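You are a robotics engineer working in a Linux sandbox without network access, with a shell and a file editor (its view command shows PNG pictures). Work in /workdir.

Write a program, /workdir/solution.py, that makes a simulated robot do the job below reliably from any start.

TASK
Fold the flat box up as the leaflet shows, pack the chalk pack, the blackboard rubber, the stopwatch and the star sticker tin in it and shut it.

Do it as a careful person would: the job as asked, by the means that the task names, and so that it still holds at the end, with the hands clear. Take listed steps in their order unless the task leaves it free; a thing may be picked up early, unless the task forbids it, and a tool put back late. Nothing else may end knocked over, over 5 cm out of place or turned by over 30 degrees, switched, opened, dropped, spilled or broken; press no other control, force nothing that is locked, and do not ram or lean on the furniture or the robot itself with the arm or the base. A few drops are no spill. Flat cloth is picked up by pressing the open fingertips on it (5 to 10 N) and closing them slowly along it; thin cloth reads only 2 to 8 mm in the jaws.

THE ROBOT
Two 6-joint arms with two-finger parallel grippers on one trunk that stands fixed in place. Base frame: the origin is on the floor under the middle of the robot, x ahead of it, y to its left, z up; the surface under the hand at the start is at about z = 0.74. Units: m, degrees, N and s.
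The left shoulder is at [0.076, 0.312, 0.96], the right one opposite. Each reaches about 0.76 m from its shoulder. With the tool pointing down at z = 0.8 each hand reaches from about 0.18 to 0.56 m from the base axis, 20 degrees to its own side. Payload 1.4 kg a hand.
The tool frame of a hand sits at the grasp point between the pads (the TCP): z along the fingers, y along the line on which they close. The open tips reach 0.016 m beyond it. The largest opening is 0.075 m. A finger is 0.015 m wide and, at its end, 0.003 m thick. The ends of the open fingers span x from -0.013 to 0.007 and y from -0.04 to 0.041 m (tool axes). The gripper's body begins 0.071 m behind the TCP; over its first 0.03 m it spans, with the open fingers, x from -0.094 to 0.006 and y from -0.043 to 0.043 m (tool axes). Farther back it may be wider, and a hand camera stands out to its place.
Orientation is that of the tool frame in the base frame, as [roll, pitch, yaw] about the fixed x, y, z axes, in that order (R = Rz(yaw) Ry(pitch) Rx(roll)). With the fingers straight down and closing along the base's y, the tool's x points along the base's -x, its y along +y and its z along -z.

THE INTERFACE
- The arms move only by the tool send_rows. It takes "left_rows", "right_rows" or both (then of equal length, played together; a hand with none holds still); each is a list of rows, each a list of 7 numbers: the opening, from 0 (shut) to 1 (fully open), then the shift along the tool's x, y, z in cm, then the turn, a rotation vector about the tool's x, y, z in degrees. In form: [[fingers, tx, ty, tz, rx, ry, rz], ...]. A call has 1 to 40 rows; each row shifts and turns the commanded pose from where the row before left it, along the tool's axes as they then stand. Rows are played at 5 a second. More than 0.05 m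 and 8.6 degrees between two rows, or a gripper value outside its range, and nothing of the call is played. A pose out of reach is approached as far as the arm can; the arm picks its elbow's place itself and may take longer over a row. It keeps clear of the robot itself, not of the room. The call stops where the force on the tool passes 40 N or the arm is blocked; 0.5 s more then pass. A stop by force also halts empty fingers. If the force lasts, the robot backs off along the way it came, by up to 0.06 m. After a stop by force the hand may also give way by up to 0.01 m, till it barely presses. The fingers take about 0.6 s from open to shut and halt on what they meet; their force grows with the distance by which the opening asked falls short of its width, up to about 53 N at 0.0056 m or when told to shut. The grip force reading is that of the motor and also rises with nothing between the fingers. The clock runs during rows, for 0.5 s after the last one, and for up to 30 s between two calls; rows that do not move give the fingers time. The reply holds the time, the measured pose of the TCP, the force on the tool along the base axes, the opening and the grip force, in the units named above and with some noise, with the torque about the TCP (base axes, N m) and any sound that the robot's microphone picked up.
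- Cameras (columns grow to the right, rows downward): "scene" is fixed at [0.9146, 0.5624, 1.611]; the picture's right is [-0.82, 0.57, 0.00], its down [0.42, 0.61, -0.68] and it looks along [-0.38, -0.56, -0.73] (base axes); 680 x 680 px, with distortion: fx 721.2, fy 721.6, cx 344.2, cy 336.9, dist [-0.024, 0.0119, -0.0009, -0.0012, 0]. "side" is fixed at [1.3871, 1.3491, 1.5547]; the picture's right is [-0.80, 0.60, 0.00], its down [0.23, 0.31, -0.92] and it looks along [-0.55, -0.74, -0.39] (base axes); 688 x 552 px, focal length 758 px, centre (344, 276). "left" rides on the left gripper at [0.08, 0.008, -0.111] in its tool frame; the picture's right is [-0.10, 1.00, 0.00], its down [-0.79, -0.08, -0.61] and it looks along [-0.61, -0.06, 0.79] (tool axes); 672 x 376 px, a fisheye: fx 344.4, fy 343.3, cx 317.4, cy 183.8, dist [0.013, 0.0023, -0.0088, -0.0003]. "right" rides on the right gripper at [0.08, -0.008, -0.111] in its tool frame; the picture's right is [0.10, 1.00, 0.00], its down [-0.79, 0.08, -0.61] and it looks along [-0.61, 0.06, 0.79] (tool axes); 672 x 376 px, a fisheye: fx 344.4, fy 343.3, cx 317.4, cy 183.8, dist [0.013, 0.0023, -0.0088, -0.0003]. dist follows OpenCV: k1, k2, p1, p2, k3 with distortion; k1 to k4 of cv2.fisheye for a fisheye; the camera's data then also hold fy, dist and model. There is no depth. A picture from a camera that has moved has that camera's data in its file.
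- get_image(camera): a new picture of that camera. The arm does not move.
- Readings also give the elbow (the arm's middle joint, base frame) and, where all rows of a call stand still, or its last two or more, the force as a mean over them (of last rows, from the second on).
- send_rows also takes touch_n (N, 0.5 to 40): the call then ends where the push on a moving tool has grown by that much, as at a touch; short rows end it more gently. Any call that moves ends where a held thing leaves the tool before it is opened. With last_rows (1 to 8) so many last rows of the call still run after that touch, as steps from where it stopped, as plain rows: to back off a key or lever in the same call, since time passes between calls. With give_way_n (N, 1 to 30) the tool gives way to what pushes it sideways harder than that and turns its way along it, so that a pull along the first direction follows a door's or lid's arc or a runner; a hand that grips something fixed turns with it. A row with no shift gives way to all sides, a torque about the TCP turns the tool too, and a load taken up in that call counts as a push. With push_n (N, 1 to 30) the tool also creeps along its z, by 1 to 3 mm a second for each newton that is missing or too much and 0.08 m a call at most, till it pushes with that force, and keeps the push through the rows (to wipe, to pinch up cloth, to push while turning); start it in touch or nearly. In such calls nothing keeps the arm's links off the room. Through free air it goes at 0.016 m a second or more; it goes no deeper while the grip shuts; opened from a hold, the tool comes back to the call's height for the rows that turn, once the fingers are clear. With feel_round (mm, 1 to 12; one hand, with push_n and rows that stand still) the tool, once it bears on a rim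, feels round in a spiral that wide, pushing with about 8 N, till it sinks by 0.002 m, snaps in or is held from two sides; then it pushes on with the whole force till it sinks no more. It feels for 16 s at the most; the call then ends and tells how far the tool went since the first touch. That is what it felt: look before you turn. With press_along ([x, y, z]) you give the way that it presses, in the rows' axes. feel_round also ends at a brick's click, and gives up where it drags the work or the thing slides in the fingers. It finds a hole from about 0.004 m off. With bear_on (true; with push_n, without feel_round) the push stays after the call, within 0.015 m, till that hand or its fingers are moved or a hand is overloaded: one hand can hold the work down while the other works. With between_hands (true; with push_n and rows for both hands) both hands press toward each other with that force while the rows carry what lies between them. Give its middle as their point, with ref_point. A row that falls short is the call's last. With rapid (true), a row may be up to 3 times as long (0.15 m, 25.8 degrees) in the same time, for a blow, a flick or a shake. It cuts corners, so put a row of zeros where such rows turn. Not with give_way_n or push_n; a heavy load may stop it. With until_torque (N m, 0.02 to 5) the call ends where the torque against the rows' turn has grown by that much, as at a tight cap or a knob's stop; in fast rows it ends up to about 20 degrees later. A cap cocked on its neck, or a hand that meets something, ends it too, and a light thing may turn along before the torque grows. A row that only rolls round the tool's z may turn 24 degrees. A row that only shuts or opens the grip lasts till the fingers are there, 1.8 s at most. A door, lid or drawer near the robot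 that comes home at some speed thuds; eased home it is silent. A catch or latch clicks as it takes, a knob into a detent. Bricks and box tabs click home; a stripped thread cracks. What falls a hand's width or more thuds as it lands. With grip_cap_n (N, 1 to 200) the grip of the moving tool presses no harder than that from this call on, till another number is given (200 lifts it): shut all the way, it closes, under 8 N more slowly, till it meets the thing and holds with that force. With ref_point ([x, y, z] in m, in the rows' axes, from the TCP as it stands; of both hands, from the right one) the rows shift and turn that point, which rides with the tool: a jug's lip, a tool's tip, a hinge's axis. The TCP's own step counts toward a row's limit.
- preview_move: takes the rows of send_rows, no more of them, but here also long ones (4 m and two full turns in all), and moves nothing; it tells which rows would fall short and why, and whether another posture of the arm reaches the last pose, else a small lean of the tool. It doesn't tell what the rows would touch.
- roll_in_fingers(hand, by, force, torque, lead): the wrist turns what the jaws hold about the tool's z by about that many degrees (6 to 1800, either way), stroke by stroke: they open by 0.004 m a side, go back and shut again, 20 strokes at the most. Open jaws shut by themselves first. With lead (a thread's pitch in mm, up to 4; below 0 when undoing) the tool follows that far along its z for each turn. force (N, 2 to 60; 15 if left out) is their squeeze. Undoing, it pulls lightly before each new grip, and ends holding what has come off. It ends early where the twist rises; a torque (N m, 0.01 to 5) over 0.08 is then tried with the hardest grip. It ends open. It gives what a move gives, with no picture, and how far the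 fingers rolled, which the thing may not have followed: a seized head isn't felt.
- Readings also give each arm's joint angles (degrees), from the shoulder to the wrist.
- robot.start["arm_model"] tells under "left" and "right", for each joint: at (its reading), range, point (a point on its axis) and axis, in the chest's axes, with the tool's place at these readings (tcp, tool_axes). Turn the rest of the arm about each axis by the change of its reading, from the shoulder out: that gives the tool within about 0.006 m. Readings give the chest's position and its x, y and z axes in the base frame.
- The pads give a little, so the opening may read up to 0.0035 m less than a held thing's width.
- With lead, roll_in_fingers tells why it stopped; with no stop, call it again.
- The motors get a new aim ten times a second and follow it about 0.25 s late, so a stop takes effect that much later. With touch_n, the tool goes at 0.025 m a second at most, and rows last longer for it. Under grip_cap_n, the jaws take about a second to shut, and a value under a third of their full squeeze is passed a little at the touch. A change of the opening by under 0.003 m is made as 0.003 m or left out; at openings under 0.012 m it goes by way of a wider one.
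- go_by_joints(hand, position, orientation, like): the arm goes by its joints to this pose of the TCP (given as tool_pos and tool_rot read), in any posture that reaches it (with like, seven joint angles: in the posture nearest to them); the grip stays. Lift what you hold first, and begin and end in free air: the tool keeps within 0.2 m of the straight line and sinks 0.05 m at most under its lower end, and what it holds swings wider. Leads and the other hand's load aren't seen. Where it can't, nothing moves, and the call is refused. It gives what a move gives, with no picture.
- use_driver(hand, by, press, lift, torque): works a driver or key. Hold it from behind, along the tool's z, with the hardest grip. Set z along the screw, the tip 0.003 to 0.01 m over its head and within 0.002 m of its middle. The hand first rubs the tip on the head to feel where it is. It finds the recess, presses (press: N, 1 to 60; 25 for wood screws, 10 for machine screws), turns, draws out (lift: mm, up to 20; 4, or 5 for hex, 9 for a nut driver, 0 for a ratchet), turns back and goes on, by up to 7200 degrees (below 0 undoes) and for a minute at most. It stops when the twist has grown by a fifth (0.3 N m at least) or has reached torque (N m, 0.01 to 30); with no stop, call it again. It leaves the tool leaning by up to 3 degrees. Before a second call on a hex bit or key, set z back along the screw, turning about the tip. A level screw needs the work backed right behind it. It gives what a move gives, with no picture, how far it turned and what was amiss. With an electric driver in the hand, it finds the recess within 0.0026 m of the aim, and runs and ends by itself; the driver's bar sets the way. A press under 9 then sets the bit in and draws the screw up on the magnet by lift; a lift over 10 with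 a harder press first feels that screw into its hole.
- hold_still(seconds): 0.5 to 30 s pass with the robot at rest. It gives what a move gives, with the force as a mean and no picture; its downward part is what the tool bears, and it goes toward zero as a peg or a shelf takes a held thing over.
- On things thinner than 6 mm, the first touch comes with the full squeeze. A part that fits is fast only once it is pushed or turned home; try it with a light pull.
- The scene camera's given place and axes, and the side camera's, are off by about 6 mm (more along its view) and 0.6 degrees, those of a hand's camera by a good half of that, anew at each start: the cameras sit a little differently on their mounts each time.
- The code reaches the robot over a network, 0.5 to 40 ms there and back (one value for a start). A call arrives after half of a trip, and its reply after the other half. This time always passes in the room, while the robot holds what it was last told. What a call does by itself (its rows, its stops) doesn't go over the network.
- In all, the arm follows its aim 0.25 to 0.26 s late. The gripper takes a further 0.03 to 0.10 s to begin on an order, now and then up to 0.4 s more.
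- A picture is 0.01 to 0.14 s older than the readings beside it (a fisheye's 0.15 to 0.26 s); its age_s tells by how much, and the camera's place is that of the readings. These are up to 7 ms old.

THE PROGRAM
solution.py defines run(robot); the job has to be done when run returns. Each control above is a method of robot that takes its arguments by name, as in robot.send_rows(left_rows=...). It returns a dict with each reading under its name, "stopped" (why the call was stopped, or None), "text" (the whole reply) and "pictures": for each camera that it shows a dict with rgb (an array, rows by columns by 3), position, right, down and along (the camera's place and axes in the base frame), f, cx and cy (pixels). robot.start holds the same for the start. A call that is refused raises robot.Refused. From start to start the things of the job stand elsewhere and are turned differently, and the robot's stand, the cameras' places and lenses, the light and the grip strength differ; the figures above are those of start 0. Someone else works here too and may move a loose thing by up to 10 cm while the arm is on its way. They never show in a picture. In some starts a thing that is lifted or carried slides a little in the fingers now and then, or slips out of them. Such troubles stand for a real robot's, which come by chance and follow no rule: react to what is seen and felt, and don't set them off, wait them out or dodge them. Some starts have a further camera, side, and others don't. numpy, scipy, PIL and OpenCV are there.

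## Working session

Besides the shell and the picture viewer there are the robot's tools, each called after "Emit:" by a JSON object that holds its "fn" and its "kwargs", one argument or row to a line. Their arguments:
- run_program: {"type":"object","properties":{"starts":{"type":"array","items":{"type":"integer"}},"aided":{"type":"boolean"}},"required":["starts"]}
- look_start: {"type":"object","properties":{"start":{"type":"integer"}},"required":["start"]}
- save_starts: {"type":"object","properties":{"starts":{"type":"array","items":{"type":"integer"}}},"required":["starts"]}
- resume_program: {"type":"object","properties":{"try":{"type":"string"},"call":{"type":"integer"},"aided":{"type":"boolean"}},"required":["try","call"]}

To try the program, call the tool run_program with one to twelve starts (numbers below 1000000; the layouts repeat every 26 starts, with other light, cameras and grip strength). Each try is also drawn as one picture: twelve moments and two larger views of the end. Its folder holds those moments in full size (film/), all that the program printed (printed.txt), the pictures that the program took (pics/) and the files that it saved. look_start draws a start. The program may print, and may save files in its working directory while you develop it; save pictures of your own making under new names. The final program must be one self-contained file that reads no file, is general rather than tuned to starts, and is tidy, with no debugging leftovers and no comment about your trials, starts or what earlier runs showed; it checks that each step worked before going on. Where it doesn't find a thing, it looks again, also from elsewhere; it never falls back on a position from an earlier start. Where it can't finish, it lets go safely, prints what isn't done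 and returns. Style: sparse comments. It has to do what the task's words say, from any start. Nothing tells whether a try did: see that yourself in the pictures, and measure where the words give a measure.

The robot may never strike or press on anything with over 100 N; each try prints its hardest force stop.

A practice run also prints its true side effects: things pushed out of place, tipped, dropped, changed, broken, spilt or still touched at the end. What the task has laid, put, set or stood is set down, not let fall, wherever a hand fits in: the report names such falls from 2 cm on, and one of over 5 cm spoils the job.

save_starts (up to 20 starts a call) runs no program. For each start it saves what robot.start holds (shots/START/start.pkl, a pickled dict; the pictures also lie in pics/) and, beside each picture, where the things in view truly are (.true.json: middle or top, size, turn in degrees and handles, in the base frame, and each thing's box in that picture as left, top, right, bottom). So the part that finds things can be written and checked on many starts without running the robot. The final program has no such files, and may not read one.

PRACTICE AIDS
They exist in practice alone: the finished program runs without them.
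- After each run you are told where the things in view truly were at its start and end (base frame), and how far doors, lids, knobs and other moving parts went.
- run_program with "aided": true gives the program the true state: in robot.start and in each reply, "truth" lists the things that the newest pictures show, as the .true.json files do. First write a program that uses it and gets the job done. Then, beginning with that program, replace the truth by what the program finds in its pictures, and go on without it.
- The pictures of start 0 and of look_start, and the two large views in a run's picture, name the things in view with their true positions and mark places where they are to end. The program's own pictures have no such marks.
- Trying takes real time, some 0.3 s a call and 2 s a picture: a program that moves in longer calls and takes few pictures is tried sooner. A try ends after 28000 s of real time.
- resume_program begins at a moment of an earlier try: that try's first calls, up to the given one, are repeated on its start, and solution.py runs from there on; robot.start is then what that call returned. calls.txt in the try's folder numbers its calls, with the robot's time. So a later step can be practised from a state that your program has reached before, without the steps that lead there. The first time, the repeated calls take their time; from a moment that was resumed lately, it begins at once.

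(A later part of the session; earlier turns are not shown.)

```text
Stuck at: the box is out of sight. Not done: folding its walls, folding its lid, packing it, shutting it.
real s 1451 {'preview_move': 140, 'send_rows': 696, 'get_image': 112, 'hold_still': 355} cpu 136

start 0: the program ran to its end; ended at 1090 s after 802 calls; force stops 0; side effects: none; picture: runs/074_start0/film.png
truly, at the start (base frame, m): flat box middle [0.31, -0.117, 0.741], turned -134.0 degrees; chalk pack middle [0.546, 0.171, 0.754], turned 45.0 degrees; flat box inside top [0.311, -0.119, 0.743], turned -134.0 degrees; blackboard rubber middle [0.61, 0.103, 0.754], turned 38.0 degrees; stopwatch middle [0.63, 0.247, 0.753], turned 52.0 degrees; star sticker tin middle [0.692, 0.176, 0.753], turned 27.0 degrees; flat box back wall middle [0.389, -0.195, 0.741], turned to -0.0 degrees (shut 90.0, open 0.0); flat box front wall middle [0.23, -0.04, 0.741], turned to -0.0 degrees (shut 90.0, open 0.0); flat box right side middle [0.222, -0.208, 0.741], turned to 0.0 degrees (shut 90.0, open 0.0); flat box left side middle [0.398, -0.027, 0.741], turned to 0.0 degrees (shut 90.0, open 0.0); flat box wall top middle [0.21, -0.02, 0.741], turned to -0.0 degrees (shut 90.0, open 0.0); flat box right back ear middle [0.301, -0.285, 0.741], turned to 0.0 degrees (shut 90.0, open 0.0); flat box left back ear middle [0.477, -0.105, 0.741], turned to 0.0 degrees (shut 90.0, open 0.0); flat box right front ear middle [0.141, -0.129, 0.741], turned to -0.0 degrees (shut 90.0, open 0.0); flat box inner wall middle [0.191, -0.001, 0.741], turned to -0.0 degrees (shut 90.0, open 0.0); flat box left front ear middle [0.318, 0.051, 0.741], turned to -0.0 degrees (shut 90.0, open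 0.0)
truly, at the end (base frame, m): flat box middle [0.404, -0.118, 0.741], turned -127.0 degrees; chalk pack middle [0.546, 0.171, 0.754], turned 45.0 degrees; flat box inside top [0.406, -0.119, 0.743], turned -127.0 degrees; blackboard rubber middle [0.61, 0.103, 0.754], turned 38.0 degrees; stopwatch middle [0.63, 0.247, 0.753], turned 52.0 degrees; star sticker tin middle [0.692, 0.176, 0.753], turned 27.0 degrees; flat box right lid wing middle [0.511, -0.342, 0.758], turned to 1.2 degrees (shut 90.0, open 0.0); flat box right back ear middle [0.428, -0.228, 0.766], turned to 87.4 degrees (shut 90.0, open 0.0); flat box right side middle [0.344, -0.199, 0.766], turned to 89.9 degrees (shut 90.0, open 0.0); flat box back wall middle [0.493, -0.184, 0.745], turned to 8.8 degrees (shut 90.0, open 0.0); flat box lid middle [0.578, -0.247, 0.758], turned to -2.6 degrees (shut 90.0, open 0.0); flat box right front ear middle [0.294, -0.126, 0.766], turned to 89.6 degrees (shut 90.0, open 0.0); leaflet middle [0.701, -0.484, 0.873], turned -140.0 degrees; flat box lid flap middle [0.659, -0.307, 0.769], turned to 0.7 degrees (shut 90.0, open 0.0); flat box wall top middle [0.337, -0.068, 0.791], turned to 86.9 degrees (shut 90.0, open 0.0); flat box inner wall middle [0.34, -0.07, 0.767], turned to 92.3 degrees (shut 90.0, open 0.0)
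truly, parts that move: flat box back wall turns from 90 (shut) to 0 (open) degrees: -0 at the start, -2.2 to 12.5 on the way, 8.8 at the end; flat box front wall turns from 90 (shut) to 0 (open) degrees: -0 at the start, -2.8 to 90.6 on the way, 89.4 at the end; flat box right side turns from 90 (shut) to 0 (open) degrees: 0 at the start, 0 to 147.3 on the way, 89.9 at the end; flat box left side turns from 90 (shut) to 0 (open) degrees: 0 at the start, 0 to 160.5 on the way, 90.2 at the end; flat box wall top turns from 90 (shut) to 0 (open) degrees: -0 at the start, -0.1 to 98.6 on the way, 86.9 at the end; flat box right back ear turns from 90 (shut) to 0 (open) degrees: 0 at the start, -30.8 to 151.5 on the way, 87.4 at the end; flat box left back ear turns from 90 (shut) to 0 (open) degrees: 0 at the start, -77.5 to 152.1 on the way, 90.1 at the end; flat box right front ear turns from 90 (shut) to 0 (open) degrees: -0 at the start, -30.9 to 139.8 on the way, 89.6 at the end
    left hand : row 11 (row 11:  meet the robot's body [('(52,25,94,59,92,-78)', 59, 243)] ['(52,25,94,59,92,-78)', '(-25,-1,114,47,90,0)']
    left hand : row 11 (row 11:  meet the robot's body [('(52,25,94,59,92,-78)', 59, 243)] ['(52,25,94,59,92,-78)', '(-25,-1,114,47,90,0)']
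    left hand : row 11 (row 11:  meet the robot's body [('(52,25,94,59,92,-78)', 59, 243)] ['(52,25,94,59,92,-78)', '(-25,-1,114,47,90,0)']
    left hand : row 11 (row 11:  meet the robot's body [('(52,25,94,59,92,-78)', 59, 243)] ['(52,25,94,59,92,-78)', '(-25,-1,114,47,90,0)']
survey (302,-119,225) #96 t123 d(-7,4)+1
lifting the blank at (302,-119,225)
  look v3 s0.87 #119 t152 d(-7,3)+0
  look v3 s0.87 #142 t172 d(-8,3)+1
  look v3 s0.86 #165 t190 d(-7,3)+1
  look v3 s0.87 #188 t208 d(-7,3)+0
  look v3 s0.87 #211 t226 d(-7,3)+0
  look v3 s0.87 #234 t244 d(-6,3)+1
  look v3 s0.87 #257 t261 d(-7,3)+0
  look v3 s0.89 #285 t306 d(-8,3)+0 Ls=20/21 Rs=47/46
folding up the right side at (377,-133,224)
  look v3 s0.90 #319 t367 d(-8,4)+0 Rs=88/88 RF=-12/-15 RB=-25/-15
folding up the left side at (378,-132,225)
  look v3 s0.83 #353 t431 d(-7,4)+0 Ls=95/96 LF=-45/-44 LB=-45/-44 RB=-24/-15
folding in the right front ear at (374,-133,225)
  look v3 s0.87 #380 t462 d(-8,4)+1 RF=54/55 RB=-23/-15
  look v3 s0.84 #408 t524 d(-7,5)+0 RF=91/83 RB=-23/-15
folding in the left front ear at (375,-133,224)
  look v3 s0.83 #437 t562 d(-7,4)+1 LF=55/55 RF=91/83 RB=-22/-15
  look v3 s0.86 #465 t622 d(-8,4)+0 LF=90/83 RB=-20/-15
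folding in the right back ear at (375,-133,224)
  look v4 s0.80 #504 t700 d(-7,5)+1 RB=89/89
folding in the left back ear at (380,-131,225)
  look v2 s0.79 #521 t726 d(-8,3)+0 LF=89/83 RF=88/83
  look v3 s0.81 #549 t787 d(-8,3)+1 RF=87/83 LB=91/90
starting the front wall at (376,-118,209)
  look v2 s0.82 #566 t810 d(-7,4)+0
  look v3 s0.83 #596 t849 d(-7,5)+1 F=22/21
locking the front wall at (375,-145,224)
  look v3 s0.82 #674 t923 d(-8,4)+0 F=90/89
folding up the back wall at (375,-147,225)
  look v3 s0.80 #704 t964 d(-9,3)+0 B=1/-0? lid=-1/0?
  look v3 s0.80 #734 t1000 d(-8,4)+1 B=8/8? lid=-3/2?
  look v3 s0.81 #764 t1036 d(-9,4)+0 B=9/9? lid=-3/-1?
  look v3 s0.81 #794 t1073 d(-8,4)+0 B=9/9? lid=-3/-1?
Stuck at: folding up the back wall. Not done: folding its lid, packing it, shutting it.
real s 1547 {'preview_move': 104, 'send_rows': 815, 'get_image': 120, 'hold_still': 403} cpu 98

start 1: the program ran to its end; ended at 440 s after 375 calls; force stops 0; side effects: none; picture: runs/074_start1/film.png
truly, at the start (base frame, m): flat box middle [0.276, -0.241, 0.741], turned -153.0 degrees; chalk pack middle [0.653, -0.048, 0.754], turned -158.0 degrees; flat box inside top [0.277, -0.242, 0.743], turned -153.0 degrees; blackboard rubber middle [0.621, 0.04, 0.754], turned -165.0 degrees; stopwatch middle [0.547, -0.086, 0.753], turned -151.0 degrees; star sticker tin middle [0.517, 0.004, 0.753], turned -176.0 degrees; flat box back wall middle [0.326, -0.341, 0.741], turned to -0.0 degrees (shut 90.0, open 0.0); flat box left side middle [0.389, -0.185, 0.741], turned to 0.0 degrees (shut 90.0, open 0.0); flat box front wall middle [0.226, -0.141, 0.741], turned to -0.0 degrees (shut 90.0, open 0.0); flat box left back ear middle [0.438,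 -0.284, 0.741], turned to 0.0 degrees (shut 90.0, open 0.0); flat box right side middle [0.163, -0.297, 0.741], turned to 0.0 degrees (shut 90.0, open 0.0); flat box wall top middle [0.214, -0.116, 0.741], turned to -0.0 degrees (shut 90.0, open 0.0); flat box left front ear middle [0.338, -0.084, 0.741], turned to -0.0 degrees (shut 90.0, open 0.0); flat box right back ear middle [0.213, -0.396, 0.741], turned to 0.0 degrees (shut 90.0, open 0.0); flat box inner wall middle [0.201, -0.092, 0.741], turned to -0.0 degrees (shut 90.0, open 0.0); flat box right front ear middle [0.113, -0.197, 0.741], turned to -0.0 degrees (shut 90.0, open 0.0)
truly, at the end (base frame, m): flat box middle [0.345, -0.192, 0.742], turned -142.0 degrees; chalk pack middle [0.654, -0.047, 0.754], turned -158.0 degrees; flat box inside top [0.346, -0.194, 0.743], turned -142.0 degrees; blackboard rubber middle [0.621, 0.04, 0.754], turned -165.0 degrees; stopwatch middle [0.547, -0.085, 0.753], turned -151.0 degrees; star sticker tin middle [0.517, 0.005, 0.753], turned -176.0 degrees; flat box right lid wing middle [0.392, -0.437, 0.742], turned to 0.0 degrees (shut 90.0, open 0.0); flat box right back ear middle [0.316, -0.358, 0.742], turned to 0.3 degrees (shut 90.0, open 0.0); flat box lid middle [0.48, -0.363, 0.741], turned to 0.0 degrees (shut 90.0, open 0.0); flat box back wall middle [0.415, -0.28, 0.742], turned to -0.0 degrees (shut 90.0, open 0.0); flat box right side middle [0.247, -0.271, 0.742], turned to 0.9 degrees (shut 90.0, open 0.0); flat box lid flap middle [0.544, -0.442, 0.742], turned to 0.0 degrees (shut 90.0, open 0.0); flat box left lid wing middle [0.573, -0.293, 0.742], turned to 1.3 degrees (shut 90.0, open 0.0); leaflet middle [0.643, -0.544, 0.873], turned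 -132.0 degrees; flat box right front ear middle [0.177, -0.183, 0.742], turned to -0.1 degrees (shut 90.0, open 0.0); flat box left back ear middle [0.513, -0.201, 0.742], turned to 0.0 degrees (shut 90.0, open 0.0)
truly, parts that move: flat box back wall turns from 90 (shut) to 0 (open) degrees: -0 at the start, -0 to -0 on the way, -0 at the end; flat box left side turns from 90 (shut) to 0 (open) degrees: 0 at the start, 0 to 0.1 on the way, 0 at the end; flat box front wall turns from 90 (shut) to 0 (open) degrees: -0 at the start, -0 to 0.3 on the way, 0.3 at the end; flat box left back ear turns from 90 (shut) to 0 (open) degrees: 0 at the start, 0 to 0 on the way, 0 at the end; flat box right side turns from 90 (shut) to 0 (open) degrees: 0 at the start, -0.1 to 1 on the way, 0.9 at the end; flat box wall top turns from 90 (shut) to 0 (open) degrees: -0 at the start, -0.3 to -0 on the way, -0.3 at the end; flat box left front ear turns from 90 (shut) to 0 (open) degrees: -0 at the start, -0 to 0.4 on the way, 0.4 at the end; flat box right back ear turns from 90 (shut) to 0 (open) degrees: 0 at the start, 0 to 0.3 on the way, 0.3 at the end
survey (279,-237,207) #86 t105 d(4,2)-0
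lifting the blank at (279,-237,207)
  look v3 s0.89 #109 t140 d(4,3)-1
  look v3 s0.87 #132 t162 d(4,3)-1
  look v3 s0.88 #155 t184 d(4,3)-1
    no room for the arms
  look v3 s0.88 #164 t194 d(4,3)-1
    no room for the arms
  look v3 s0.87 #173 t203 d(5,3)-1
    no room for the arms
  look v3 s0.86 #182 t213 d(5,2)-1
  look v3 s0.88 #205 t234 d(4,1)-1
  look v3 s0.88 #228 t253 d(4,2)-1
  look v3 s0.89 #251 t272 d(6,2)-1
  look v3 s0.88 #274 t291 d(4,2)-1
  look v4 s0.84 #311 t349 d(6,2)-1 Ls=0/0 Rs=-0/-0?
  look v3 s0.85 #339 t390 d(6,1)-0 Ls=0/0 Rs=1/-0
  look v3 s0.84 #367 t426 d(6,1)-0 Ls=0/0 Rs=2/1
Stuck at: lifting the blank. Not done: folding its walls, folding its lid, packing it, shutting it.
real s 607 {'preview_move': 68, 'send_rows': 316, 'get_image': 87, 'hold_still': 54} cpu 71

start 10: the program ran to its end; ended at 982 s after 610 calls; force stops 0; side effects: none; picture: runs/074_start10/film.png
truly, at the start (base frame, m): flat box middle [0.467, -0.224, 0.741], turned -127.0 degrees; chalk pack middle [0.533, 0.155, 0.754], turned -134.0 degrees; flat box inside top [0.469, -0.225, 0.743], turned -127.0 degrees; blackboard rubber middle [0.468, 0.222, 0.754], turned -141.0 degrees; stopwatch middle [0.45, 0.077, 0.753], turned -127.0 degrees; star sticker tin middle [0.387, 0.148, 0.753], turned -152.0 degrees; flat box front wall middle [0.379, -0.156, 0.741], turned to -0.0 degrees (shut 90.0, open 0.0); flat box wall top middle [0.356, -0.139, 0.741], turned to -0.0 degrees (shut 90.0, open 0.0); flat box inner wall middle [0.335, -0.123, 0.741], turned to -0.0 degrees (shut 90.0, open 0.0); flat box right front ear middle [0.301, -0.256, 0.741], turned to -0.0 degrees (shut 90.0, open 0.0); flat box left front ear middle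 [0.454, -0.055, 0.741], turned to -0.0 degrees (shut 90.0, open 0.0); flat box right side middle [0.391, -0.324, 0.741], turned to 0.0 degrees (shut 90.0, open 0.0); flat box left side middle [0.544, -0.123, 0.741], turned to 0.0 degrees (shut 90.0, open 0.0); flat box back wall middle [0.556, -0.291, 0.741], turned to -0.0 degrees (shut 90.0, open 0.0); flat box right back ear middle [0.479, -0.391, 0.741], turned to 0.0 degrees (shut 90.0, open 0.0); flat box left back ear middle [0.632, -0.19, 0.741], turned to 0.0 degrees (shut 90.0, open 0.0)
truly, at the end (base frame, m): flat box middle [0.381, -0.196, 0.742], turned -156.0 degrees; chalk pack middle [0.533, 0.155, 0.754], turned -134.0 degrees; flat box inside top [0.381, -0.197, 0.743], turned -156.0 degrees; blackboard rubber middle [0.468, 0.222, 0.754], turned -141.0 degrees; stopwatch middle [0.45, 0.077, 0.753], turned -127.0 degrees; star sticker tin middle [0.387, 0.148, 0.753], turned -152.0 degrees; flat box right lid wing middle [0.364, -0.444, 0.742], turned to 0.0 degrees (shut 90.0, open 0.0); flat box right back ear middle [0.347, -0.302, 0.766], turned to 90.3 degrees (shut 90.0, open 0.0); flat box lid middle [0.469, -0.394, 0.742], turned to -0.1 degrees (shut 90.0, open 0.0); flat box back wall middle [0.426, -0.297, 0.742], turned to 0.1 degrees (shut 90.0, open 0.0); flat box right side middle [0.288, -0.237, 0.766], turned to 90.6 degrees (shut 90.0, open 0.0); flat box lid flap middle [0.51, -0.487, 0.742], turned to 0.2 degrees (shut 90.0, open 0.0); flat box left lid wing middle [0.576, -0.35, 0.742], turned to 1.3 degrees (shut 90.0, open 0.0); flat box left back ear middle [0.533, -0.24, 0.765], turned to -44.1 degrees (shut 90.0, open 0.0); flat box right front ear middle [0.279,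 -0.146, 0.766], turned to 82.9 degrees (shut 90.0, open 0.0); flat box left side middle [0.474, -0.154, 0.766], turned to 88.5 degrees (shut 90.0, open 0.0)
truly, parts that move: flat box front wall turns from 90 (shut) to 0 (open) degrees: -0 at the start, -1.3 to 2.2 on the way, 0.1 at the end; flat box wall top turns from 90 (shut) to 0 (open) degrees: -0 at the start, -0.2 to 0.6 on the way, -0.1 at the end; flat box inner wall turns from 90 (shut) to 0 (open) degrees: -0 at the start, -0.2 to 0.8 on the way, 0.1 at the end; flat box right front ear turns from 90 (shut) to 0 (open) degrees: -0 at the start, -45.2 to 139.2 on the way, 82.9 at the end; flat box left front ear turns from 90 (shut) to 0 (open) degrees: -0 at the start, -77.1 to 139.1 on the way, 82.4 at the end; flat box right side turns from 90 (shut) to 0 (open) degrees: 0 at the start, 0 to 150.8 on the way, 90.6 at the end; flat box left side turns from 90 (shut) to 0 (open) degrees: 0 at the start, 0 to 160.4 on the way, 88.5 at the end; flat box back wall turns from 90 (shut) to 0 (open) degrees: -0 at the start, -1.5 to 13.2 on the way, 0.1 at the end
ok v2 s0.89 #251 t359 d(5,-7)+0
  look v4 s0.88 #287 t410 d(3,-7)-0 RF=55/55
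  look v5 s0.84 #330 t494 d(5,-6)-0 RF=88/83
folding in the left front ear at (392,-157,227)
  look v3 s0.84 #357 t532 d(4,-7)-0 LF=54/55 RF=87/83
  look v3 s0.87 #385 t594 d(5,-7)-0 LF=82/82 RF=87/83
folding in the right back ear at (393,-161,227)
  look v3 s0.83 #415 t657 d(4,-7)+0 RB=91/90
folding in the left back ear at (395,-161,227)
  look v2 s0.87 #432 t688 d(5,-6)-0
    no room for the arms
  look v2 s0.82 #437 t697 d(5,-6)-0
  look v2 s0.86 #454 t721 d(7,-6)+0
  look v2 s0.86 #471 t744 d(6,-5)-0
  look v2 s0.85 #488 t767 d(7,-6)+0
  look v2 s0.86 #505 t786 d(7,-5)+0
  look v2 s0.85 #522 t806 d(7,-6)+0
    no room for the arms
  look v2 s0.83 #527 t815 d(6,-6)+0
    no room for the arms
  look v2 s0.82 #532 t825 d(6,-6)+0
    no room for the arms
  look v2 s0.81 #535 t832 d(6,-6)+0
  look v2 s0.83 #552 t850 d(7,-5)+0
    right hand : row 29 (row 29: joint 6 at its end (1 is at the shoulder) [('(10,8,131,45,89,77)', 42, 18)] ['(48,44,80,57,90,75)', '(10,8,131,45,89,77)']
    right hand : row 29 (row 29: joint 6 at its end (1 is at the shoulder) [('(10,8,131,45,89,77)', 42, 18)] ['(48,44,80,57,90,75)', '(10,8,131,45,89,77)']
    right hand : row 29 (row 29: joint 6 at its end (1 is at the shoulder) [('(10,8,131,45,89,77)', 42, 18)] ['(48,44,80,57,90,75)', '(10,8,131,45,89,77)']
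    right hand : row 29 (row 29: joint 6 at its end (1 is at the shoulder) [('(10,8,131,45,89,77)', 42, 18)] ['(48,44,80,57,90,75)', '(10,8,131,45,89,77)']
    no free way for the arms
  look v3 s0.84 #579 t913 d(7,-5)+0
    right hand : row 29 (row 29: joint 6 at its end (1 is at the shoulder) [('(10,2,125,57,89,77)', 54, 18)] ['(48,41,75,65,90,76)', '(10,2,125,57,89,77)']
    right hand : row 29 (row 29: joint 6 at its end (1 is at the shoulder) [('(10,2,125,57,89,77)', 54, 18)] ['(48,41,75,65,90,76)', '(10,2,125,57,89,77)']
    right hand : row 29 (row 29: joint 6 at its end (1 is at the shoulder) [('(10,2,125,57,89,77)', 54, 18)] ['(48,41,75,65,90,76)', '(10,2,125,57,89,77)']
    right hand : row 29 (row 29: joint 6 at its end (1 is at the shoulder) [('(10,2,125,57,89,77)', 54, 18)] ['(48,41,75,65,90,76)', '(10,2,125,57,89,77)']
    no free way for the arms
  look v3 s0.83 #604 t973 d(7,-5)+0
Stuck at: folding in the left back ear. Not done: folding its walls, folding its lid, packing it, shutting it.
real s 1310 {'preview_move': 112, 'send_rows': 629, 'get_image': 117, 'hold_still': 300} cpu 140

start 20: the program ran to its end; ended at 1645 s after 1240 calls; force stops 0; side effects: none; picture: runs/074_start20/film.png
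truly, at the start (base frame, m): flat box middle [0.368, -0.204, 0.741], turned -157.0 degrees; chalk pack middle [0.61, -0.086, 0.754], turned 104.0 degrees; flat box inside top [0.368, -0.206, 0.743], turned -157.0 degrees; blackboard rubber middle [0.701, -0.066, 0.754], turned 97.0 degrees; stopwatch middle [0.587, 0.025, 0.753], turned 111.0 degrees; star sticker tin middle [0.68, 0.042, 0.753], turned 86.0 degrees; flat box right side middle [0.251, -0.252, 0.741], turned to 0.0 degrees (shut 90.0, open 0.0); flat box front wall middle [0.325, -0.101, 0.741], turned to -0.0 degrees (shut 90.0, open 0.0); flat box back wall middle [0.41, -0.307, 0.741], turned to -0.0 degrees (shut 90.0, open 0.0); flat box wall top middle [0.314, -0.076, 0.741], turned to -0.0 degrees (shut 90.0, open 0.0); flat box right front ear middle [0.208, -0.148, 0.741], turned to -0.0 degrees (shut 90.0, open 0.0); flat box right back ear middle [0.294, -0.355, 0.741], turned to 0.0 degrees (shut 90.0, open 0.0); flat box left side middle [0.484, -0.156, 0.741], turned to 0.0 degrees (shut 90.0, open 0.0); flat box inner wall middle [0.304, -0.05, 0.741], turned to -0.0 degrees (shut 90.0, open 0.0); flat box left front ear middle [0.441, -0.052, 0.741], turned to -0.0 degrees (shut 90.0, open 0.0); flat box left back ear middle [0.526, -0.258, 0.741], turned to 0.0 degrees (shut 90.0, open 0.0)
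truly, at the end (base frame, m): flat box middle [0.341, -0.096, 0.741], turned -87.0 degrees; chalk pack middle [0.312, -0.058, 0.753], turned 93.0 degrees; flat box inside top [0.343, -0.096, 0.743], turned -87.0 degrees; blackboard rubber middle [0.377, -0.059, 0.753], turned 94.0 degrees; stopwatch middle [0.315, -0.151, 0.752], turned 66.0 degrees; star sticker tin middle [0.388, -0.156, 0.752], turned -178.0 degrees; flat box right side middle [0.347, -0.197, 0.766], turned to 90.1 degrees (shut 90.0, open 0.0); flat box right lid wing middle [0.348, -0.194, 0.768], turned to 87.9 degrees (shut 90.0, open 0.0); flat box right front ear middle [0.262, -0.172, 0.766], turned to 89.6 degrees (shut 90.0, open 0.0); flat box right back ear middle [0.428, -0.166, 0.766], turned to 90.1 degrees (shut 90.0, open 0.0); flat box lid middle [0.346, -0.096, 0.787], turned to 91.8 degrees (shut 90.0, open 0.0); flat box wall top middle [0.258, -0.1, 0.791], turned to 84.2 degrees (shut 90.0, open 0.0); flat box inner wall middle [0.262, -0.1, 0.767], turned to 94.9 degrees (shut 90.0, open 0.0); flat box lid flap middle [0.265, -0.1, 0.764], turned to 88.5 degrees (shut 90.0, open 0.0); flat box front wall middle [0.255, -0.101, 0.766], turned to 89.4 degrees (shut 90.0, open 0.0); flat box back wall middle [0.428, -0.092, 0.766], turned to 90.5 degrees (shut 90.0, open 0.0)
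truly, parts that move: flat box right side turns from 90 (shut) to 0 (open) degrees: 0 at the start, 0 to 148 on the way, 90.1 at the end; flat box front wall turns from 90 (shut) to 0 (open) degrees: -0 at the start, -2.2 to 90.6 on the way, 89.4 at the end; flat box back wall turns from 90 (shut) to 0 (open) degrees: -0 at the start, -2.1 to 90.5 on the way, 90.5 at the end; flat box wall top turns from 90 (shut) to 0 (open) degrees: -0 at the start, -0.2 to 98.5 on the way, 84.2 at the end; flat box right front ear turns from 90 (shut) to 0 (open) degrees: -0 at the start, -33.8 to 139.9 on the way, 89.6 at the end; flat box right back ear turns from 90 (shut) to 0 (open) degrees: 0 at the start, -33.8 to 152 on the way, 90.1 at the end; flat box left side turns from 90 (shut) to 0 (open) degrees: 0 at the start, 0 to 160.3 on the way, 90.1 at the end; flat box inner wall turns from 90 (shut) to 0 (open) degrees: -0 at the start, -0.1 to 99.8 on the way, 94.9 at the end
e right front ear at (387,-175,222)
  look v3 s0.80 #383 t453 d(7,0)-1 RF=-5/-16
    right hand : row 2, 3, 4 (row 2:  meet the robot's body [('(46,14,133,38,88,-62)', 2, 59)] ['(33,39,118,4,62,70)', '(46,12,132,40,88,-62)']
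  look v4 s0.83 #411 t480 d(7,0)-1 RF=-16/-16
  look v3 s0.83 #438 t511 d(8,1)-1 RF=53/54
  look v3 s0.83 #471 t586 d(7,0)-1 RF=84/83
folding in the left front ear at (386,-174,221)
  look v3 s0.83 #498 t618 d(6,1)-0 LF=53/55
  look v3 s0.82 #528 t678 d(7,0)-1 LF=82/82
folding in the right back ear at (387,-175,221)
  look v3 s0.82 #558 t744 d(7,1)-1 RB=92/90
folding in the left back ear at (388,-175,221)
  look v2 s0.83 #575 t774 d(7,3)-1
  look v3 s0.85 #603 t837 d(6,2)-1 LB=92/91
starting the front wall at (357,-129,209)
  look v2 s0.79 #620 t861 d(8,-1)-0
  look v3 s0.80 #650 t899 d(8,0)-0 F=22/21
locking the front wall at (378,-157,227)
  look v5 s0.80 #724 t962 d(6,-1)-1 F=90/90
folding up the back wall at (379,-161,226)
  look v3 s0.79 #754 t1002 d(7,0)-1 B=44/0? lid=5/8
folding in the right wing at (382,-155,228)
  look v3 s0.83 #789 t1068 d(9,-1)-1 B=41/39 lid=1/4 Rw=75/76
folding in the tuck at (387,-160,226)
  look v3 s0.80 #808 t1091 d(9,-1)-0
  look v3 s0.78 #836 t1142 d(6,0)-1 B=35/38? lid=4/5 tk=77/78
folding in the left wing at (361,-90,233)
  look v3 s0.77 #859 t1173 d(6,-6)-0 F=86/89
  look v4 s0.81 #898 t1246 d(5,-5)-1 B=36/35 lid=1/3 Lw=72/70
packing the star sticker tin at (351,-100,276)
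    tray 15 -117 175 67
  look v2 s0.76 #931 t1279 d(5,-7)-1
    star sticker tin 17 36
    the fingers are empty
  look v3 s0.77 #955 t1301 d(7,-7)-1
    star sticker tin 15 28
  look v3 s0.80 #991 t1331 d(6,-6)-0
packing the stopwatch at (352,-98,275)
    stopwatch 12 28
  look v2 s0.76 #1027 t1368 d(6,-7)-0
packing the blackboard rubber at (350,-99,276)
    blackboard rubber 11 19
  look v3 s0.80 #1065 t1401 d(7,-6)-0
packing the chalk pack at (349,-99,275)
    chalk pack 10 19
  look v3 s0.80 #1101 t1432 d(6,-6)-0
    tray 15 117 -176 -67
creasing the lid at (349,-99,275)
  look v3 s0.81 #1163 t1520 d(8,-8)-0 B=49/45 lid=16/20
shutting the lid at (352,-98,275)
    nearly shut 735
    left hand : row 6 (row 6:  meet the other arm [('(60,56,61,63,87,-23)', 52, -23)] ['(60,56,61,63,87,-23)', '(9,40,92,63,81,56)']
  look v7 s0.62 #1234 t1628 d(4,-1)-1 B=121/90? lid=59/92 tk=109/88 Lw=79/88 Rw=63/88?
The box is folded, packed and shut.
real s 2184 {'preview_move': 156, 'send_rows': 1090, 'get_image': 187, 'hold_still': 552} cpu 190

start 24: the program ran to its end; ended at 1339 s after 901 calls; force stops 1, the hardest at 40 N; side effects: none; picture: runs/074_start24/film.png
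truly, at the start (base frame, m): flat box middle [0.375, -0.258, 0.741], turned -82.0 degrees; chalk pack middle [0.381, 0.207, 0.754], turned 20.0 degrees; flat box inside top [0.377, -0.258, 0.743], turned -82.0 degrees; blackboard rubber middle [0.41, 0.119, 0.754], turned 13.0 degrees; stopwatch middle [0.489, 0.241, 0.753], turned 27.0 degrees; star sticker tin middle [0.516, 0.15, 0.753], turned 2.0 degrees; flat box left side middle [0.358, -0.133, 0.741], turned to 0.0 degrees (shut 90.0, open 0.0); flat box left front ear middle [0.246, -0.149, 0.741], turned to -0.0 degrees (shut 90.0, open 0.0); flat box left back ear middle [0.467, -0.118, 0.741], turned to 0.0 degrees (shut 90.0, open 0.0); flat box front wall middle [0.265, -0.274, 0.741], turned to -0.0 degrees (shut 90.0, open 0.0); flat box wall top middle [0.238, -0.278, 0.741], turned to -0.0 degrees (shut 90.0, open 0.0); flat box inner wall middle [0.211, -0.281, 0.741], turned to -0.0 degrees (shut 90.0, open 0.0); flat box back wall middle [0.486, -0.242, 0.741], turned to -0.0 degrees (shut 90.0, open 0.0); flat box left lid wing middle [0.577, -0.112, 0.741], turned to 0.0 degrees (shut 90.0, open 0.0); flat box right side middle [0.393, -0.383, 0.741], turned to 0.0 degrees (shut 90.0, open 0.0); flat box right front ear middle [0.282, -0.399, 0.741], turned to -0.0 degrees (shut 90.0, open 0.0)
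truly, at the end (base frame, m): flat box middle [0.414, -0.156, 0.741], turned -107.0 degrees; chalk pack middle [0.381, 0.207, 0.754], turned 20.0 degrees; flat box inside top [0.415, -0.156, 0.743], turned -107.0 degrees; blackboard rubber middle [0.41, 0.119, 0.754], turned 13.0 degrees; stopwatch middle [0.489, 0.241, 0.753], turned 27.0 degrees; star sticker tin middle [0.516, 0.15, 0.753], turned 2.0 degrees; flat box right side middle [0.384, -0.252, 0.766], turned to 90.3 degrees (shut 90.0, open 0.0); flat box right front ear middle [0.313, -0.2, 0.766], turned to 89.6 degrees (shut 90.0, open 0.0); flat box right back ear middle [0.472, -0.251, 0.766], turned to 88.4 degrees (shut 90.0, open 0.0); flat box wall top middle [0.334, -0.131, 0.791], turned to 76.2 degrees (shut 90.0, open 0.0); flat box inner wall middle [0.338, -0.132, 0.768], turned to 102.7 degrees (shut 90.0, open 0.0); flat box front wall middle [0.331, -0.13, 0.766], turned to 89.6 degrees (shut 90.0, open 0.0); flat box right lid wing middle [0.59, -0.332, 0.742], turned to 0.7 degrees (shut 90.0, open 0.0); desk things tray middle [0.445, 0.177, 0.746], turned 17.0 degrees; flat box back wall middle [0.52, -0.189, 0.742], turned to 0.2 degrees (shut 90.0, open 0.0); flat box left front ear middle [0.355, -0.062, 0.766], turned to 89.6 degrees (shut 90.0, open 0.0)
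truly, parts that move: flat box left side turns from 90 (shut) to 0 (open) degrees: 0 at the start, 0 to 160.2 on the way, 90.4 at the end; flat box left front ear turns from 90 (shut) to 0 (open) degrees: -0 at the start, -76.7 to 139.2 on the way, 89.6 at the end; flat box left back ear turns from 90 (shut) to 0 (open) degrees: 0 at the start, -76.7 to 148.9 on the way, 88.6 at the end; flat box front wall turns from 90 (shut) to 0 (open) degrees: -0 at the start, -2.2 to 90.6 on the way, 89.6 at the end; flat box wall top turns from 90 (shut) to 0 (open) degrees: -0 at the start, -0.2 to 98.4 on the way, 76.2 at the end; flat box inner wall turns from 90 (shut) to 0 (open) degrees: -0 at the start, -0.1 to 112.1 on the way, 102.7 at the end; flat box back wall turns from 90 (shut) to 0 (open) degrees: -0 at the start, -2 to 14.5 on the way, 0.2 at the end; flat box left lid wing turns from 90 (shut) to 0 (open) degrees: 0 at the start, 0 to 6.7 on the way, 1.3 at the end
 ['(5,-1,114,48,90,0)', '(3,67,38,77,88,58)']
    no free way for the arms
  look v2 s0.90 #258 t436 d(-9,-5)+1
    left hand : row 25, 26 (row 25:  meet the other arm [('(5,-1,114,48,90,0)', 76, 393)] ['(5,-1,114,48,90,0)', '(3,67,37,77,88,58)']
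    left hand : row 26 (row 26:  meet the other arm [('(5,-1,114,48,90,0)', 76, 393)] ['(5,-1,114,48,90,0)', '(3,67,37,77,88,58)']
    left hand : row 26 (row 26:  meet the other arm [('(5,-1,114,48,90,0)', 76, 393)] ['(5,-1,114,48,90,0)', '(3,67,37,77,88,58)']
    left hand : row 26 (row 26:  meet the other arm [('(5,-1,114,48,90,0)', 76, 393)] ['(5,-1,114,48,90,0)', '(3,67,37,77,88,58)']
    no free way for the arms
  look v2 s0.90 #287 t490 d(-9,-5)+1
  look v3 s0.83 #315 t529 d(-8,-4)+1 Ls=20/22 Rs=43/45
folding up the right side at (375,-250,277)
    right hand : row 7, 8 (row 7:  meet the robot's body [('(-37,20,148,0,42,6)', -6, 501)] ['(-23,0,108,53,92,2)', '(-33,23,148,-7,43,11)']
  look v2 s0.86 #334 t550 d(-5,-8)+1
  look v2 s0.89 #353 t567 d(-3,-9)+1
  look v3 s0.73 #364 t578 d(-2,-9)+1
  look v3 s0.73 #396 t634 d(-2,-9)+1 Rs=93/93 RF=-25/-34 RB=-34/-34
folding up the left side at (385,-176,228)
  look v3 s0.73 #407 t644 d(-2,-9)+1 RF=-25/-34
  look v3 s0.76 #439 t701 d(-1,-9)+1 Ls=95/96 LF=-44/-44 RF=-25/-34 LB=-45/-44
folding in the right front ear at (382,-176,228)
  look v2 s0.89 #456 t722 d(-1,-9)+1 RF=-25/-34
  look v4 s0.81 #493 t796 d(-1,-9)+1 RF=79/79
folding in the left front ear at (394,-163,225)
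  look v2 s0.87 #510 t820 d(0,-9)+1
  look v3 s0.83 #521 t834 d(1,-10)+1
  look v3 s0.74 #546 t858 d(-1,-11)+1 LF=43/51
  look v2 s0.85 #563 t879 d(-2,-9)+1 LF=44/51
  look v3 s0.76 #574 t892 d(-1,-8)+1 LF=45/51
  look v3 s0.74 #600 t939 d(-1,-9)+1 LF=82/82
folding in the right back ear at (388,-157,228)
  look v4 s0.82 #639 t1018 d(-2,-9)+1 RB=90/89
folding in the left back ear at (392,-155,229)
  look v2 s0.84 #656 t1041 d(2,-10)+1
  look v3 s0.79 #689 t1108 d(3,-10)+0 LB=89/89
starting the front wall at (398,-205,197)
  look v2 s0.87 #706 t1130 d(-3,-9)+0
  look v2 s0.87 #723 t1145 d(-2,-9)+0
  look v2 s0.85 #740 t1164 d(-4,-9)+1
  look v3 s0.70 #751 t1178 d(-4,-8)+1
  look v3 s0.72 #779 t1204 d(-4,-9)+0 F=18/20
locking the front wall at (410,-174,235)
  look v6 s0.61 #897 t1324 d(-7,-8)+1 F=81/90
Stuck at: locking the front wall. Not done: folding its walls, folding its lid, packing it, shutting it.
real s 1639 {'preview_move': 126, 'send_rows': 881, 'get_image': 131, 'hold_still': 351} cpu 140
```

```bash
cd /workdir
grep -n "" runs/074_start14/moves.txt | awk -F: '$0~/shutting the lid/{f=1} f' | cut -c1-200; echo; awk '/shutting the lid/{f=1} f' runs/074_start20/moves.txt | cut -c1-200
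```

```text
553:shutting the lid at (355,-120,272)
554:  . #951 d(4,1)-0 B=46 lid=20 Lw=70 |l (-392,23,203) F(1,2,-2) w30
555:  . #953 d(4,1)-0 B=46 lid=20 Lw=70 |l (-148,150,158) F(-5,-10,-2) w0
556:  . #955 d(4,1)-0 B=46 lid=20 Lw=70 |r (306,-29,203) F(2,5,3) w0
557:  . #957 d(4,1)-0 B=46 lid=20 Lw=70 |r (130,186,163) F(0,-13,-3) w71
558:  . #961 d(2,0)+1 lid=62 Lw=92 Rw=107 |l (-97,-29,81) F(-3,2,4) w0 |r (92,-23,82) F(5,2,6) w71
559:    nearly shut 760
560:  . #968 d(5,2)+1 tk=68 Rw=105 |l (-94,-28,80) F(-3,0,2) w0 |r (73,45,73) F(6,-5,4) w72
561:  . #970 d(5,2)+1 Lw=88 Rw=88 |l (-124,-25,77) F(3,3,0) w0 |r (76,45,72) F(1,-5,5) w71
562:  . #972 d(5,2)+1 tk=68 Lw=88 Rw=88 |l (-129,-26,202) F(0,0,-4) w0 |r (76,45,72) F(1,-4,4) w71
563:  . #974 d(5,2)+1 tk=68 Rw=88 |l (-98,-100,203) F(5,4,2) w0 |r (76,45,72) F(1,-4,4) w71
564:  . #976 d(5,2)+1 tk=68 Rw=88 |l (-20,-104,84) F(-10,-3,-1) w0 |r (76,45,72) F(1,-4,4) w71
565:  . #978 d(3,5)-1 tk=100 Lw=88 Rw=88 |l (-24,-70,66) F(-1,-3,-1) w0 |r (75,46,72) F(1,2,6) w71
566:  . #980 d(3,5)-1 tk=103 Lw=88 Rw=88 |l (-24,-69,62) F(4,-1,-1) w0 |r (76,45,70) F(1,4,14) w71
567:  . #982 d(3,5)-1 tk=104 Rw=88 |l (-24,-69,58) F(3,-2,-1) w0 |r (76,45,69) F(1,3,17) w71
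568:  . #984 d(3,5)-1 lid=67 tk=101 Rw=88 |l (-24,-73,51) F(7,-1,-2) w0 |r (76,44,66) F(0,2,18) w71
569:  . #986 d(3,5)-1 lid=68 tk=100 Rw=88 |l (-23,-78,51) F(10,6,-4) w0 |r (76,45,66) F(1,1,16) w71
570:  . #988 d(3,4)-1 lid=83 tk=56 Lw=88 Rw=88 |l (-20,-57,92) F(-9,-5,-1) w0 |r (76,42,56) F(1,1,11) w71
571:  . #990 d(3,4)-1 lid=86 tk=39 Lw=88 Rw=88 |l (-21,-57,61) F(-2,-1,4) w0 |r (76,41,55) F(1,0,13) w71
572:    left hand : row 6 (row 6:  meet the other arm [('(63,62,50,67,91,-26)', 44, -16)] ['(63,62,50,67,91,-26)', '(2,42,92,62,76,51)']
573:  . #992 d(3,4)-1 lid=86 tk=38 Rw=88 |l (-24,-57,101) F(-4,-2,-3) w13 |r (76,41,55) F(1,0,11) w71
574:  . #994 d(0,5)-0 lid=85 tk=46 Lw=88 Rw=88 |r (85,54,95) F(-1,2,-3) w75
575:  look v3 s0.77 #999 t1377 d(4,-1)+1 B=95/90? lid=80/85 tk=83/46 Lw=66/88 Rw=76/88
576:The box is folded, packed and shut.
577:  . #1001 d(4,-1)+1 lid=85 tk=46 Rw=88 |l (-18,-63,147) F(-11,-5,-2) w25
578:  . #1003 d(4,-1)+1 lid=85 tk=46 Lw=88 Rw=88 |r (96,63,135) F(-1,-7,-2) w75
579:  . #1005 d(4,-1)+1 B=90 lid=85 tk=46 Lw=88 Rw=88 |l (-92,-109,203) F(5,2,2) w25
580:  . #1007 d(4,-1)+0 B=90 lid=85 tk=46 Rw=88 |l (-540,-11,203) F(0,5,1) w25
581:  . #1009 d(4,-1)+0 B=90 lid=85 tk=46 Rw=88 |r (315,-28,203) F(2,4,1) w75
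582:real s 1849 {'preview_move': 110, 'send_rows': 954, 'get_image': 149, 'hold_still': 521} cpu 106

shutting the lid at (352,-98,275)
  . #1165 d(8,-8)-0 B=45 lid=20 |l (-149,150,160) F(0,0,-1) w0
  . #1167 d(8,-8)-0 B=45 lid=20 |r (326,-47,205) F(0,1,0) w0
  . #1169 d(8,-8)-0 B=45 lid=20 |r (131,182,162) F(1,-7,-1) w72
  . #1173 d(4,-8)-1 B=80 lid=57 Lw=100 Rw=109 |l (-91,-28,84) F(-1,1,2) w0 |r (84,-18,96) F(6,-1,11) w72
    nearly shut 735
  . #1180 d(3,-14)-1 lid=54 Lw=102 Rw=105 |l (-88,-34,83) F(-3,1,4) w0 |r (62,46,93) F(7,-6,2) w72
  . #1182 d(2,-14)-1 B=84 lid=55 Lw=88 Rw=88 |l (-120,-33,79) F(2,3,-1) w0 |r (68,48,82) F(0,-5,2) w72
  . #1184 d(2,-14)-1 B=84 lid=55 Lw=88 Rw=88 |l (-127,-32,203) F(0,-2,-2) w0 |r (68,48,82) F(0,-3,3) w72
  . #1186 d(2,-14)-1 B=84 lid=55 Lw=88 Rw=88 |l (-77,-104,203) F(-4,0,-2) w0 |r (69,48,82) F(1,-4,3) w72
  . #1188 d(2,-14)-1 lid=55 Rw=88 |l (-21,-108,86) F(-7,-2,-1) w0 |r (69,49,82) F(-1,-4,2) w72
  . #1190 d(2,-14)-1 lid=54 tk=97 Lw=87 Rw=88 |l (-23,-64,72) F(-9,-6,-1) w0 |r (69,48,82) F(1,1,5) w72
  . #1192 d(2,-14)-1 lid=63 tk=115 Lw=88 Rw=88 |l (-23,-65,69) F(0,-3,1) w0 |r (70,43,71) F(1,2,15) w72
  . #1194 d(2,-14)-1 lid=67 tk=112 Rw=88 |l (-23,-68,62) F(0,-3,0) w0 |r (70,43,69) F(1,3,16) w72
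  . #1196 d(2,-14)-1 lid=72 tk=108 Rw=88 |l (-24,-71,54) F(1,-3,-1) w0 |r (69,43,67) F(2,5,17) w72
  . #1198 d(2,-14)-1 lid=90 tk=90 Rw=88 |l (-22,-90,58) F(4,2,-2) w0 |r (69,37,54) F(-2,0,9) w72
  . #1200 d(2,-14)-1 lid=92 tk=88 Rw=88 |l (-20,-57,94) F(3,0,0) w0 |r (70,36,52) F(-2,-1,10) w72
  . #1202 d(2,-14)-1 lid=92 tk=88 Rw=88 |l (-20,-57,56) F(0,-1,2) w0 |r (70,36,52) F(0,1,10) w72
    left hand : row 6 (row 6:  meet the other arm [('(60,56,61,63,87,-23)', 52, -23)] ['(60,56,61,63,87,-23)', '(9,40,92,63,81,56)']
  . #1204 d(2,-15)-1 lid=92 tk=88 Rw=88 |l (-21,-59,97) F(-4,-1,-6) w13 |r (70,35,52) F(-1,1,9) w72
  . #1206 d(2,-15)-1 lid=92 tk=88 Rw=88 |r (75,45,92) F(0,-1,-1) w75
  . #1213 d(2,-15)-1 B=90 lid=92 tk=88 Rw=88 |l (-76,-105,204) F(5,3,2) w13
  . #1215 d(2,-15)-1 B=90 lid=92 tk=88 Rw=88 |l (-362,35,206) F(2,4,2) w13
  . #1217 d(2,-15)-1 B=90 lid=92 tk=88 Rw=88 |r (179,-6,204) F(-1,4,2) w75
  . #1220 d(2,-15)-1 lid=92 tk=88 Lw=88 Rw=88 |r (14,-92,185) F(0,2,0) w75
  . #1224 d(4,-2)-1 lid=92 tk=88 Lw=88 |l (-113,41,203) F(-6,-8,-3) w13
  . #1228 d(4,-2)-1 lid=92 tk=88 Lw=88 |r (-14,-130,162) F(4,-4,-2) w75
  . #1232 d(4,-2)-1 lid=92 tk=88 Lw=88 |l (-111,44,192) F(5,6,2) w13
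  look v7 s0.62 #1234 t1628 d(4,-1)-1 B=121/90? lid=59/92 tk=109/88 Lw=79/88 Rw=63/88?
The box is folded, packed and shut.
  . #1236 d(4,-1)-1 lid=92 tk=88 Lw=88 |r (-15,-135,188) F(3,-1,-4) w75
  . #1238 d(4,-1)-1 lid=92 tk=88 Lw=88 Rw=88 |l (-517,26,206) F(-3,5,2) w13
  . #1240 d(4,-1)-1 B=90 lid=92 tk=88 Rw=88 |r (334,-27,204) F(-4,-3,-2) w75
real s 2184 {'preview_move': 156, 'send_rows': 1090, 'get_image': 187, 'hold_still': 552} cpu 190
```

```bash
cd /workdir && awk '/locking the front/{f=1} f' runs/074_start24/moves.txt | sed 's/ [LR][BF]=[0-9]*//g' | cut -c1-150 | awk 'NR<4||NR>16' | head -48; echo; for s in 0 14 20; do awk '/locking the front/{f=1} /back wall/{f=0} f' runs/074_start$s/moves.txt | grep -c '^  \.'; awk '/locking the front/{f=1} /back wall/{f=0} f' runs/074_start$s/moves.txt | grep -i -B1 click| sed 's/ [LR][BF]=[0-9]*//g' | cut -c1-170; done
```

```text
locking the front wall at (410,-174,235)
    left 20 15 4
    left 20 15 4
  . #805 d(-4,-7)+0 F=90 I=6 T7 |l (-40,-94,87) F(-2,-6,0) w62 |r (1,52,0) F(1,0,21) w0
  . #807 d(-4,-7)+0 F=91 I=12 T14 |l (-43,-84,85) F(-2,-12,-1) w61 |r (1,52,0) F(2,1,23) w0
  . #809 d(-4,-7)+0 F=91 I=22 T31 |l (-43,-73,78) F(1,-6,3) w61 |r (1,52,0) F(2,1,22) w0
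  . #811 d(-4,-7)+0 F=91 T57 |l (-43,-62,65) F(-3,-10,5) w62 |r (1,52,0) F(1,1,23) w0
  . #813 d(-4,-7)+0 F=91 I=46 T80 |l (-41,-56,52) F(-1,-8,4) w56 |r (1,52,0) F(2,0,22) w0
  . #815 d(-4,-7)+0 F=91 I=50 T90 |l (-40,-53,45) F(-2,-7,4) w45 |r (1,52,0) F(1,0,22) w0
  . #817 d(-4,-7)+0 F=91 I=54 T96 |l (-39,-52,39) F(-1,-8,5) w42 |r (1,52,0) F(2,1,22) w0
  . #819 d(-4,-7)+0 F=91 I=59 T98 |l (-39,-56,34) F(-2,-10,5) w36 |r (1,52,0) F(2,0,22) w0
  . #821 d(-4,-7)+0 F=90 I=61 T98 |l (-38,-59,32) F(-2,-8,7) w32 |r (1,52,0) F(2,0,23) w0
  . #823 d(-4,-7)+0 F=90 I=62 T98 |l (-40,-57,30) F(1,-3,7) w33 |r (1,52,0) F(0,0,22) w0
  . #825 d(-4,-7)+0 F=88 I=80 T87 |l (-50,-96,0) F(-1,-7,6) w32 |r (1,52,0) F(2,0,23) w0
  . #827 d(-4,-7)+0 F=90 I=88 T70 |l (-50,-92,2) F(1,3,0) w16 |r (-1,51,3) F(-1,1,2) w0 STOP 4 (left hand): the held thing left the tool; 
  . #829 d(-4,-7)+0 F=90 I=89 T69 |l (-47,-92,1) F(0,0,1) w12 |r (0,51,3) F(0,1,1) w0 STOP 4 (left hand): the held thing left the tool; 
  . #831 d(-3,-6)+0 F=90 I=89 T69 |l (-46,-92,1) F(-1,2,0) w12 |r (2,51,1) F(-2,4,21) w0
  . #833 d(-3,-6)+0 F=90 I=90 T69 |l (-46,-87,1) F(-1,1,1) w9 |r (2,51,1) F(-2,4,20) w0
  . #835 d(-3,-6)+0 F=90 I=89 T69 |l (-46,-93,1) F(-2,-8,0) w12 |r (2,51,1) F(-2,3,19) w0
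  . #837 d(-3,-6)+0 F=90 I=90 T68 |l (-46,-87,1) F(0,4,1) w9 |r (2,51,1) F(-2,3,20) w0
  . #839 d(-3,-2)+0 F=90 I=90 T68 |r (80,-83,79) F(-2,4,-1) w0
  . #841 d(-2,0)-0 F=90 I=90 T68 |r (83,-84,51) F(1,-2,15) w0
  . #843 d(-2,0)-0 F=90 I=90 T68 |r (87,-86,47) F(2,-1,25) w0
  . #845 d(-2,0)-0 F=90 I=90 T68 |r (87,-86,47) F(1,-1,25) w0
  . #847 d(-3,-1)+1 F=90 I=88 T70 |l (-45,-88,1) F(-4,-7,2) w12 |r (86,-87,47) F(2,-1,25) w0
  . #849 d(-2,0)+0 F=90 I=90 T69 |l (-45,-82,1) F(0,0,2) w9 |r (85,-86,47) F(2,-2,25) w0
  . #851 d(-3,0)+0 F=90 I=90 T69 |r (87,-88,46) F(3,0,30) w0
  . #853 d(-3,-1)+1 F=90 I=89 T70 |l (-45,-88,1) F(-2,-7,0) w12 |r (87,-88,46) F(4,-1,32) w0
  . #855 d(-3,0)+0 F=90 I=90 T69 |l (-45,-81,1) F(0,4,1) w9 |r (87,-88,46) F(3,-2,31) w0
  . #857 d(-3,1)-0 F=90 I=90 T69 |r (82,-84,49) F(0,1,5) w0 STOP 1 (right hand): the force on the tool passed 
  . #859 d(-4,2)-0 F=90 I=90 T69 |r (89,-87,44) F(2,-3,25) w0
  . #861 d(-4,2)-0 F=90 I=89 T69 |l (-45,-85,2) F(-1,1,0) w13 |r (89,-87,44) F(2,-3,26) w0
  . #863 d(-4,2)-0 F=90 I=90 T69 |l (-45,-79,2) F(0,7,1) w9 |r (89,-87,44) F(2,-3,26) w0
  . #865 d(-4,2)-0 F=90 I=90 T69 |r (89,-88,44) F(3,0,30) w0
  . #867 d(-5,2)+0 F=90 I=89 T69 |l (-44,-87,2) F(-3,-6,1) w13 |r (89,-88,44) F(2,-1,30) w0
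  . #869 d(-4,2)+0 |l (-44,-82,78) F(0,-4,-3) w30 |r (88,-88,44) F(2,0,30) w0
  . #871 d(7,-3)-2 tilt8 B=4 |r (87,-86,87) F(1,0,-3) w0
  . #878 d(7,-3)-2 tilt8 B=4 |l (-335,-295,203) F(-1,5,2) w30
  . #880 d(-17,-7)+18 |r (111,18,195) F(2,-5,-3) w0
  . #883 d(-17,-7)+18 |r (149,-134,166) F(-2,1,0) w0
  . #887 d(-17,-7)+18 |r (110,17,195) F(3,-5,-2) w0
  . #889 d(-17,-7)+18 |l (1,-160,114) F(-5,-10,-1) w30
  . #893 d(-17,-7)+18 |l (-186,-236,204) F(0,5,2) w30
  . #895 d(-17,-7)+18 |r (81,-228,199) F(-5,2,1) w0
  look v6 s0.61 #897 t1324 d(-7,-8)+1 F=81/90
Stuck at: locking the front wall. Not done: folding its walls, folding its lid, packing it, shutting it.
  . #899 d(-7,-8)+1 F=90 T76 |l (-540,-258,203) F(-1,4,2) w30
  . #901 d(-7,-8)+0 F=90 T76 |r (278,-5,201) F(-2,-4,-2) w0

35
  . #658 d(-7,6)+1 F=90 I=90 T71 |r (85,-84,53) F(1,0,21) w0
  . #660 d(-7,6)+1 F=90 I=90 T88 |l (-41,-91,3) F(-1,-5,1) w13 |r (85,-84,52) F(1,-1,17) w0 heard: click, click
27
  . #500 d(-1,8)-1 F=90 I=90 T80 |l (-41,-87,3) F(0,-2,0) w12 |r (72,26,3) F(1,-2,21) w0
  . #502 d(0,7)-1 F=90 I=90 T81 |l (-40,-81,3) F(0,5,0) w9 |r (72,26,3) F(1,-1,20) w0 heard: click, click
31
  . #698 d(10,3)-1 F=90 I=90 T80 |l (-40,-88,2) F(0,6,1) w12 |r (36,5,3) F(2,-1,21) w0
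  . #700 d(9,2)-1 F=90 I=90 T81 |l (-40,-83,2) F(0,3,1) w9 |r (36,5,3) F(1,0,21) w0 heard: click, click
```

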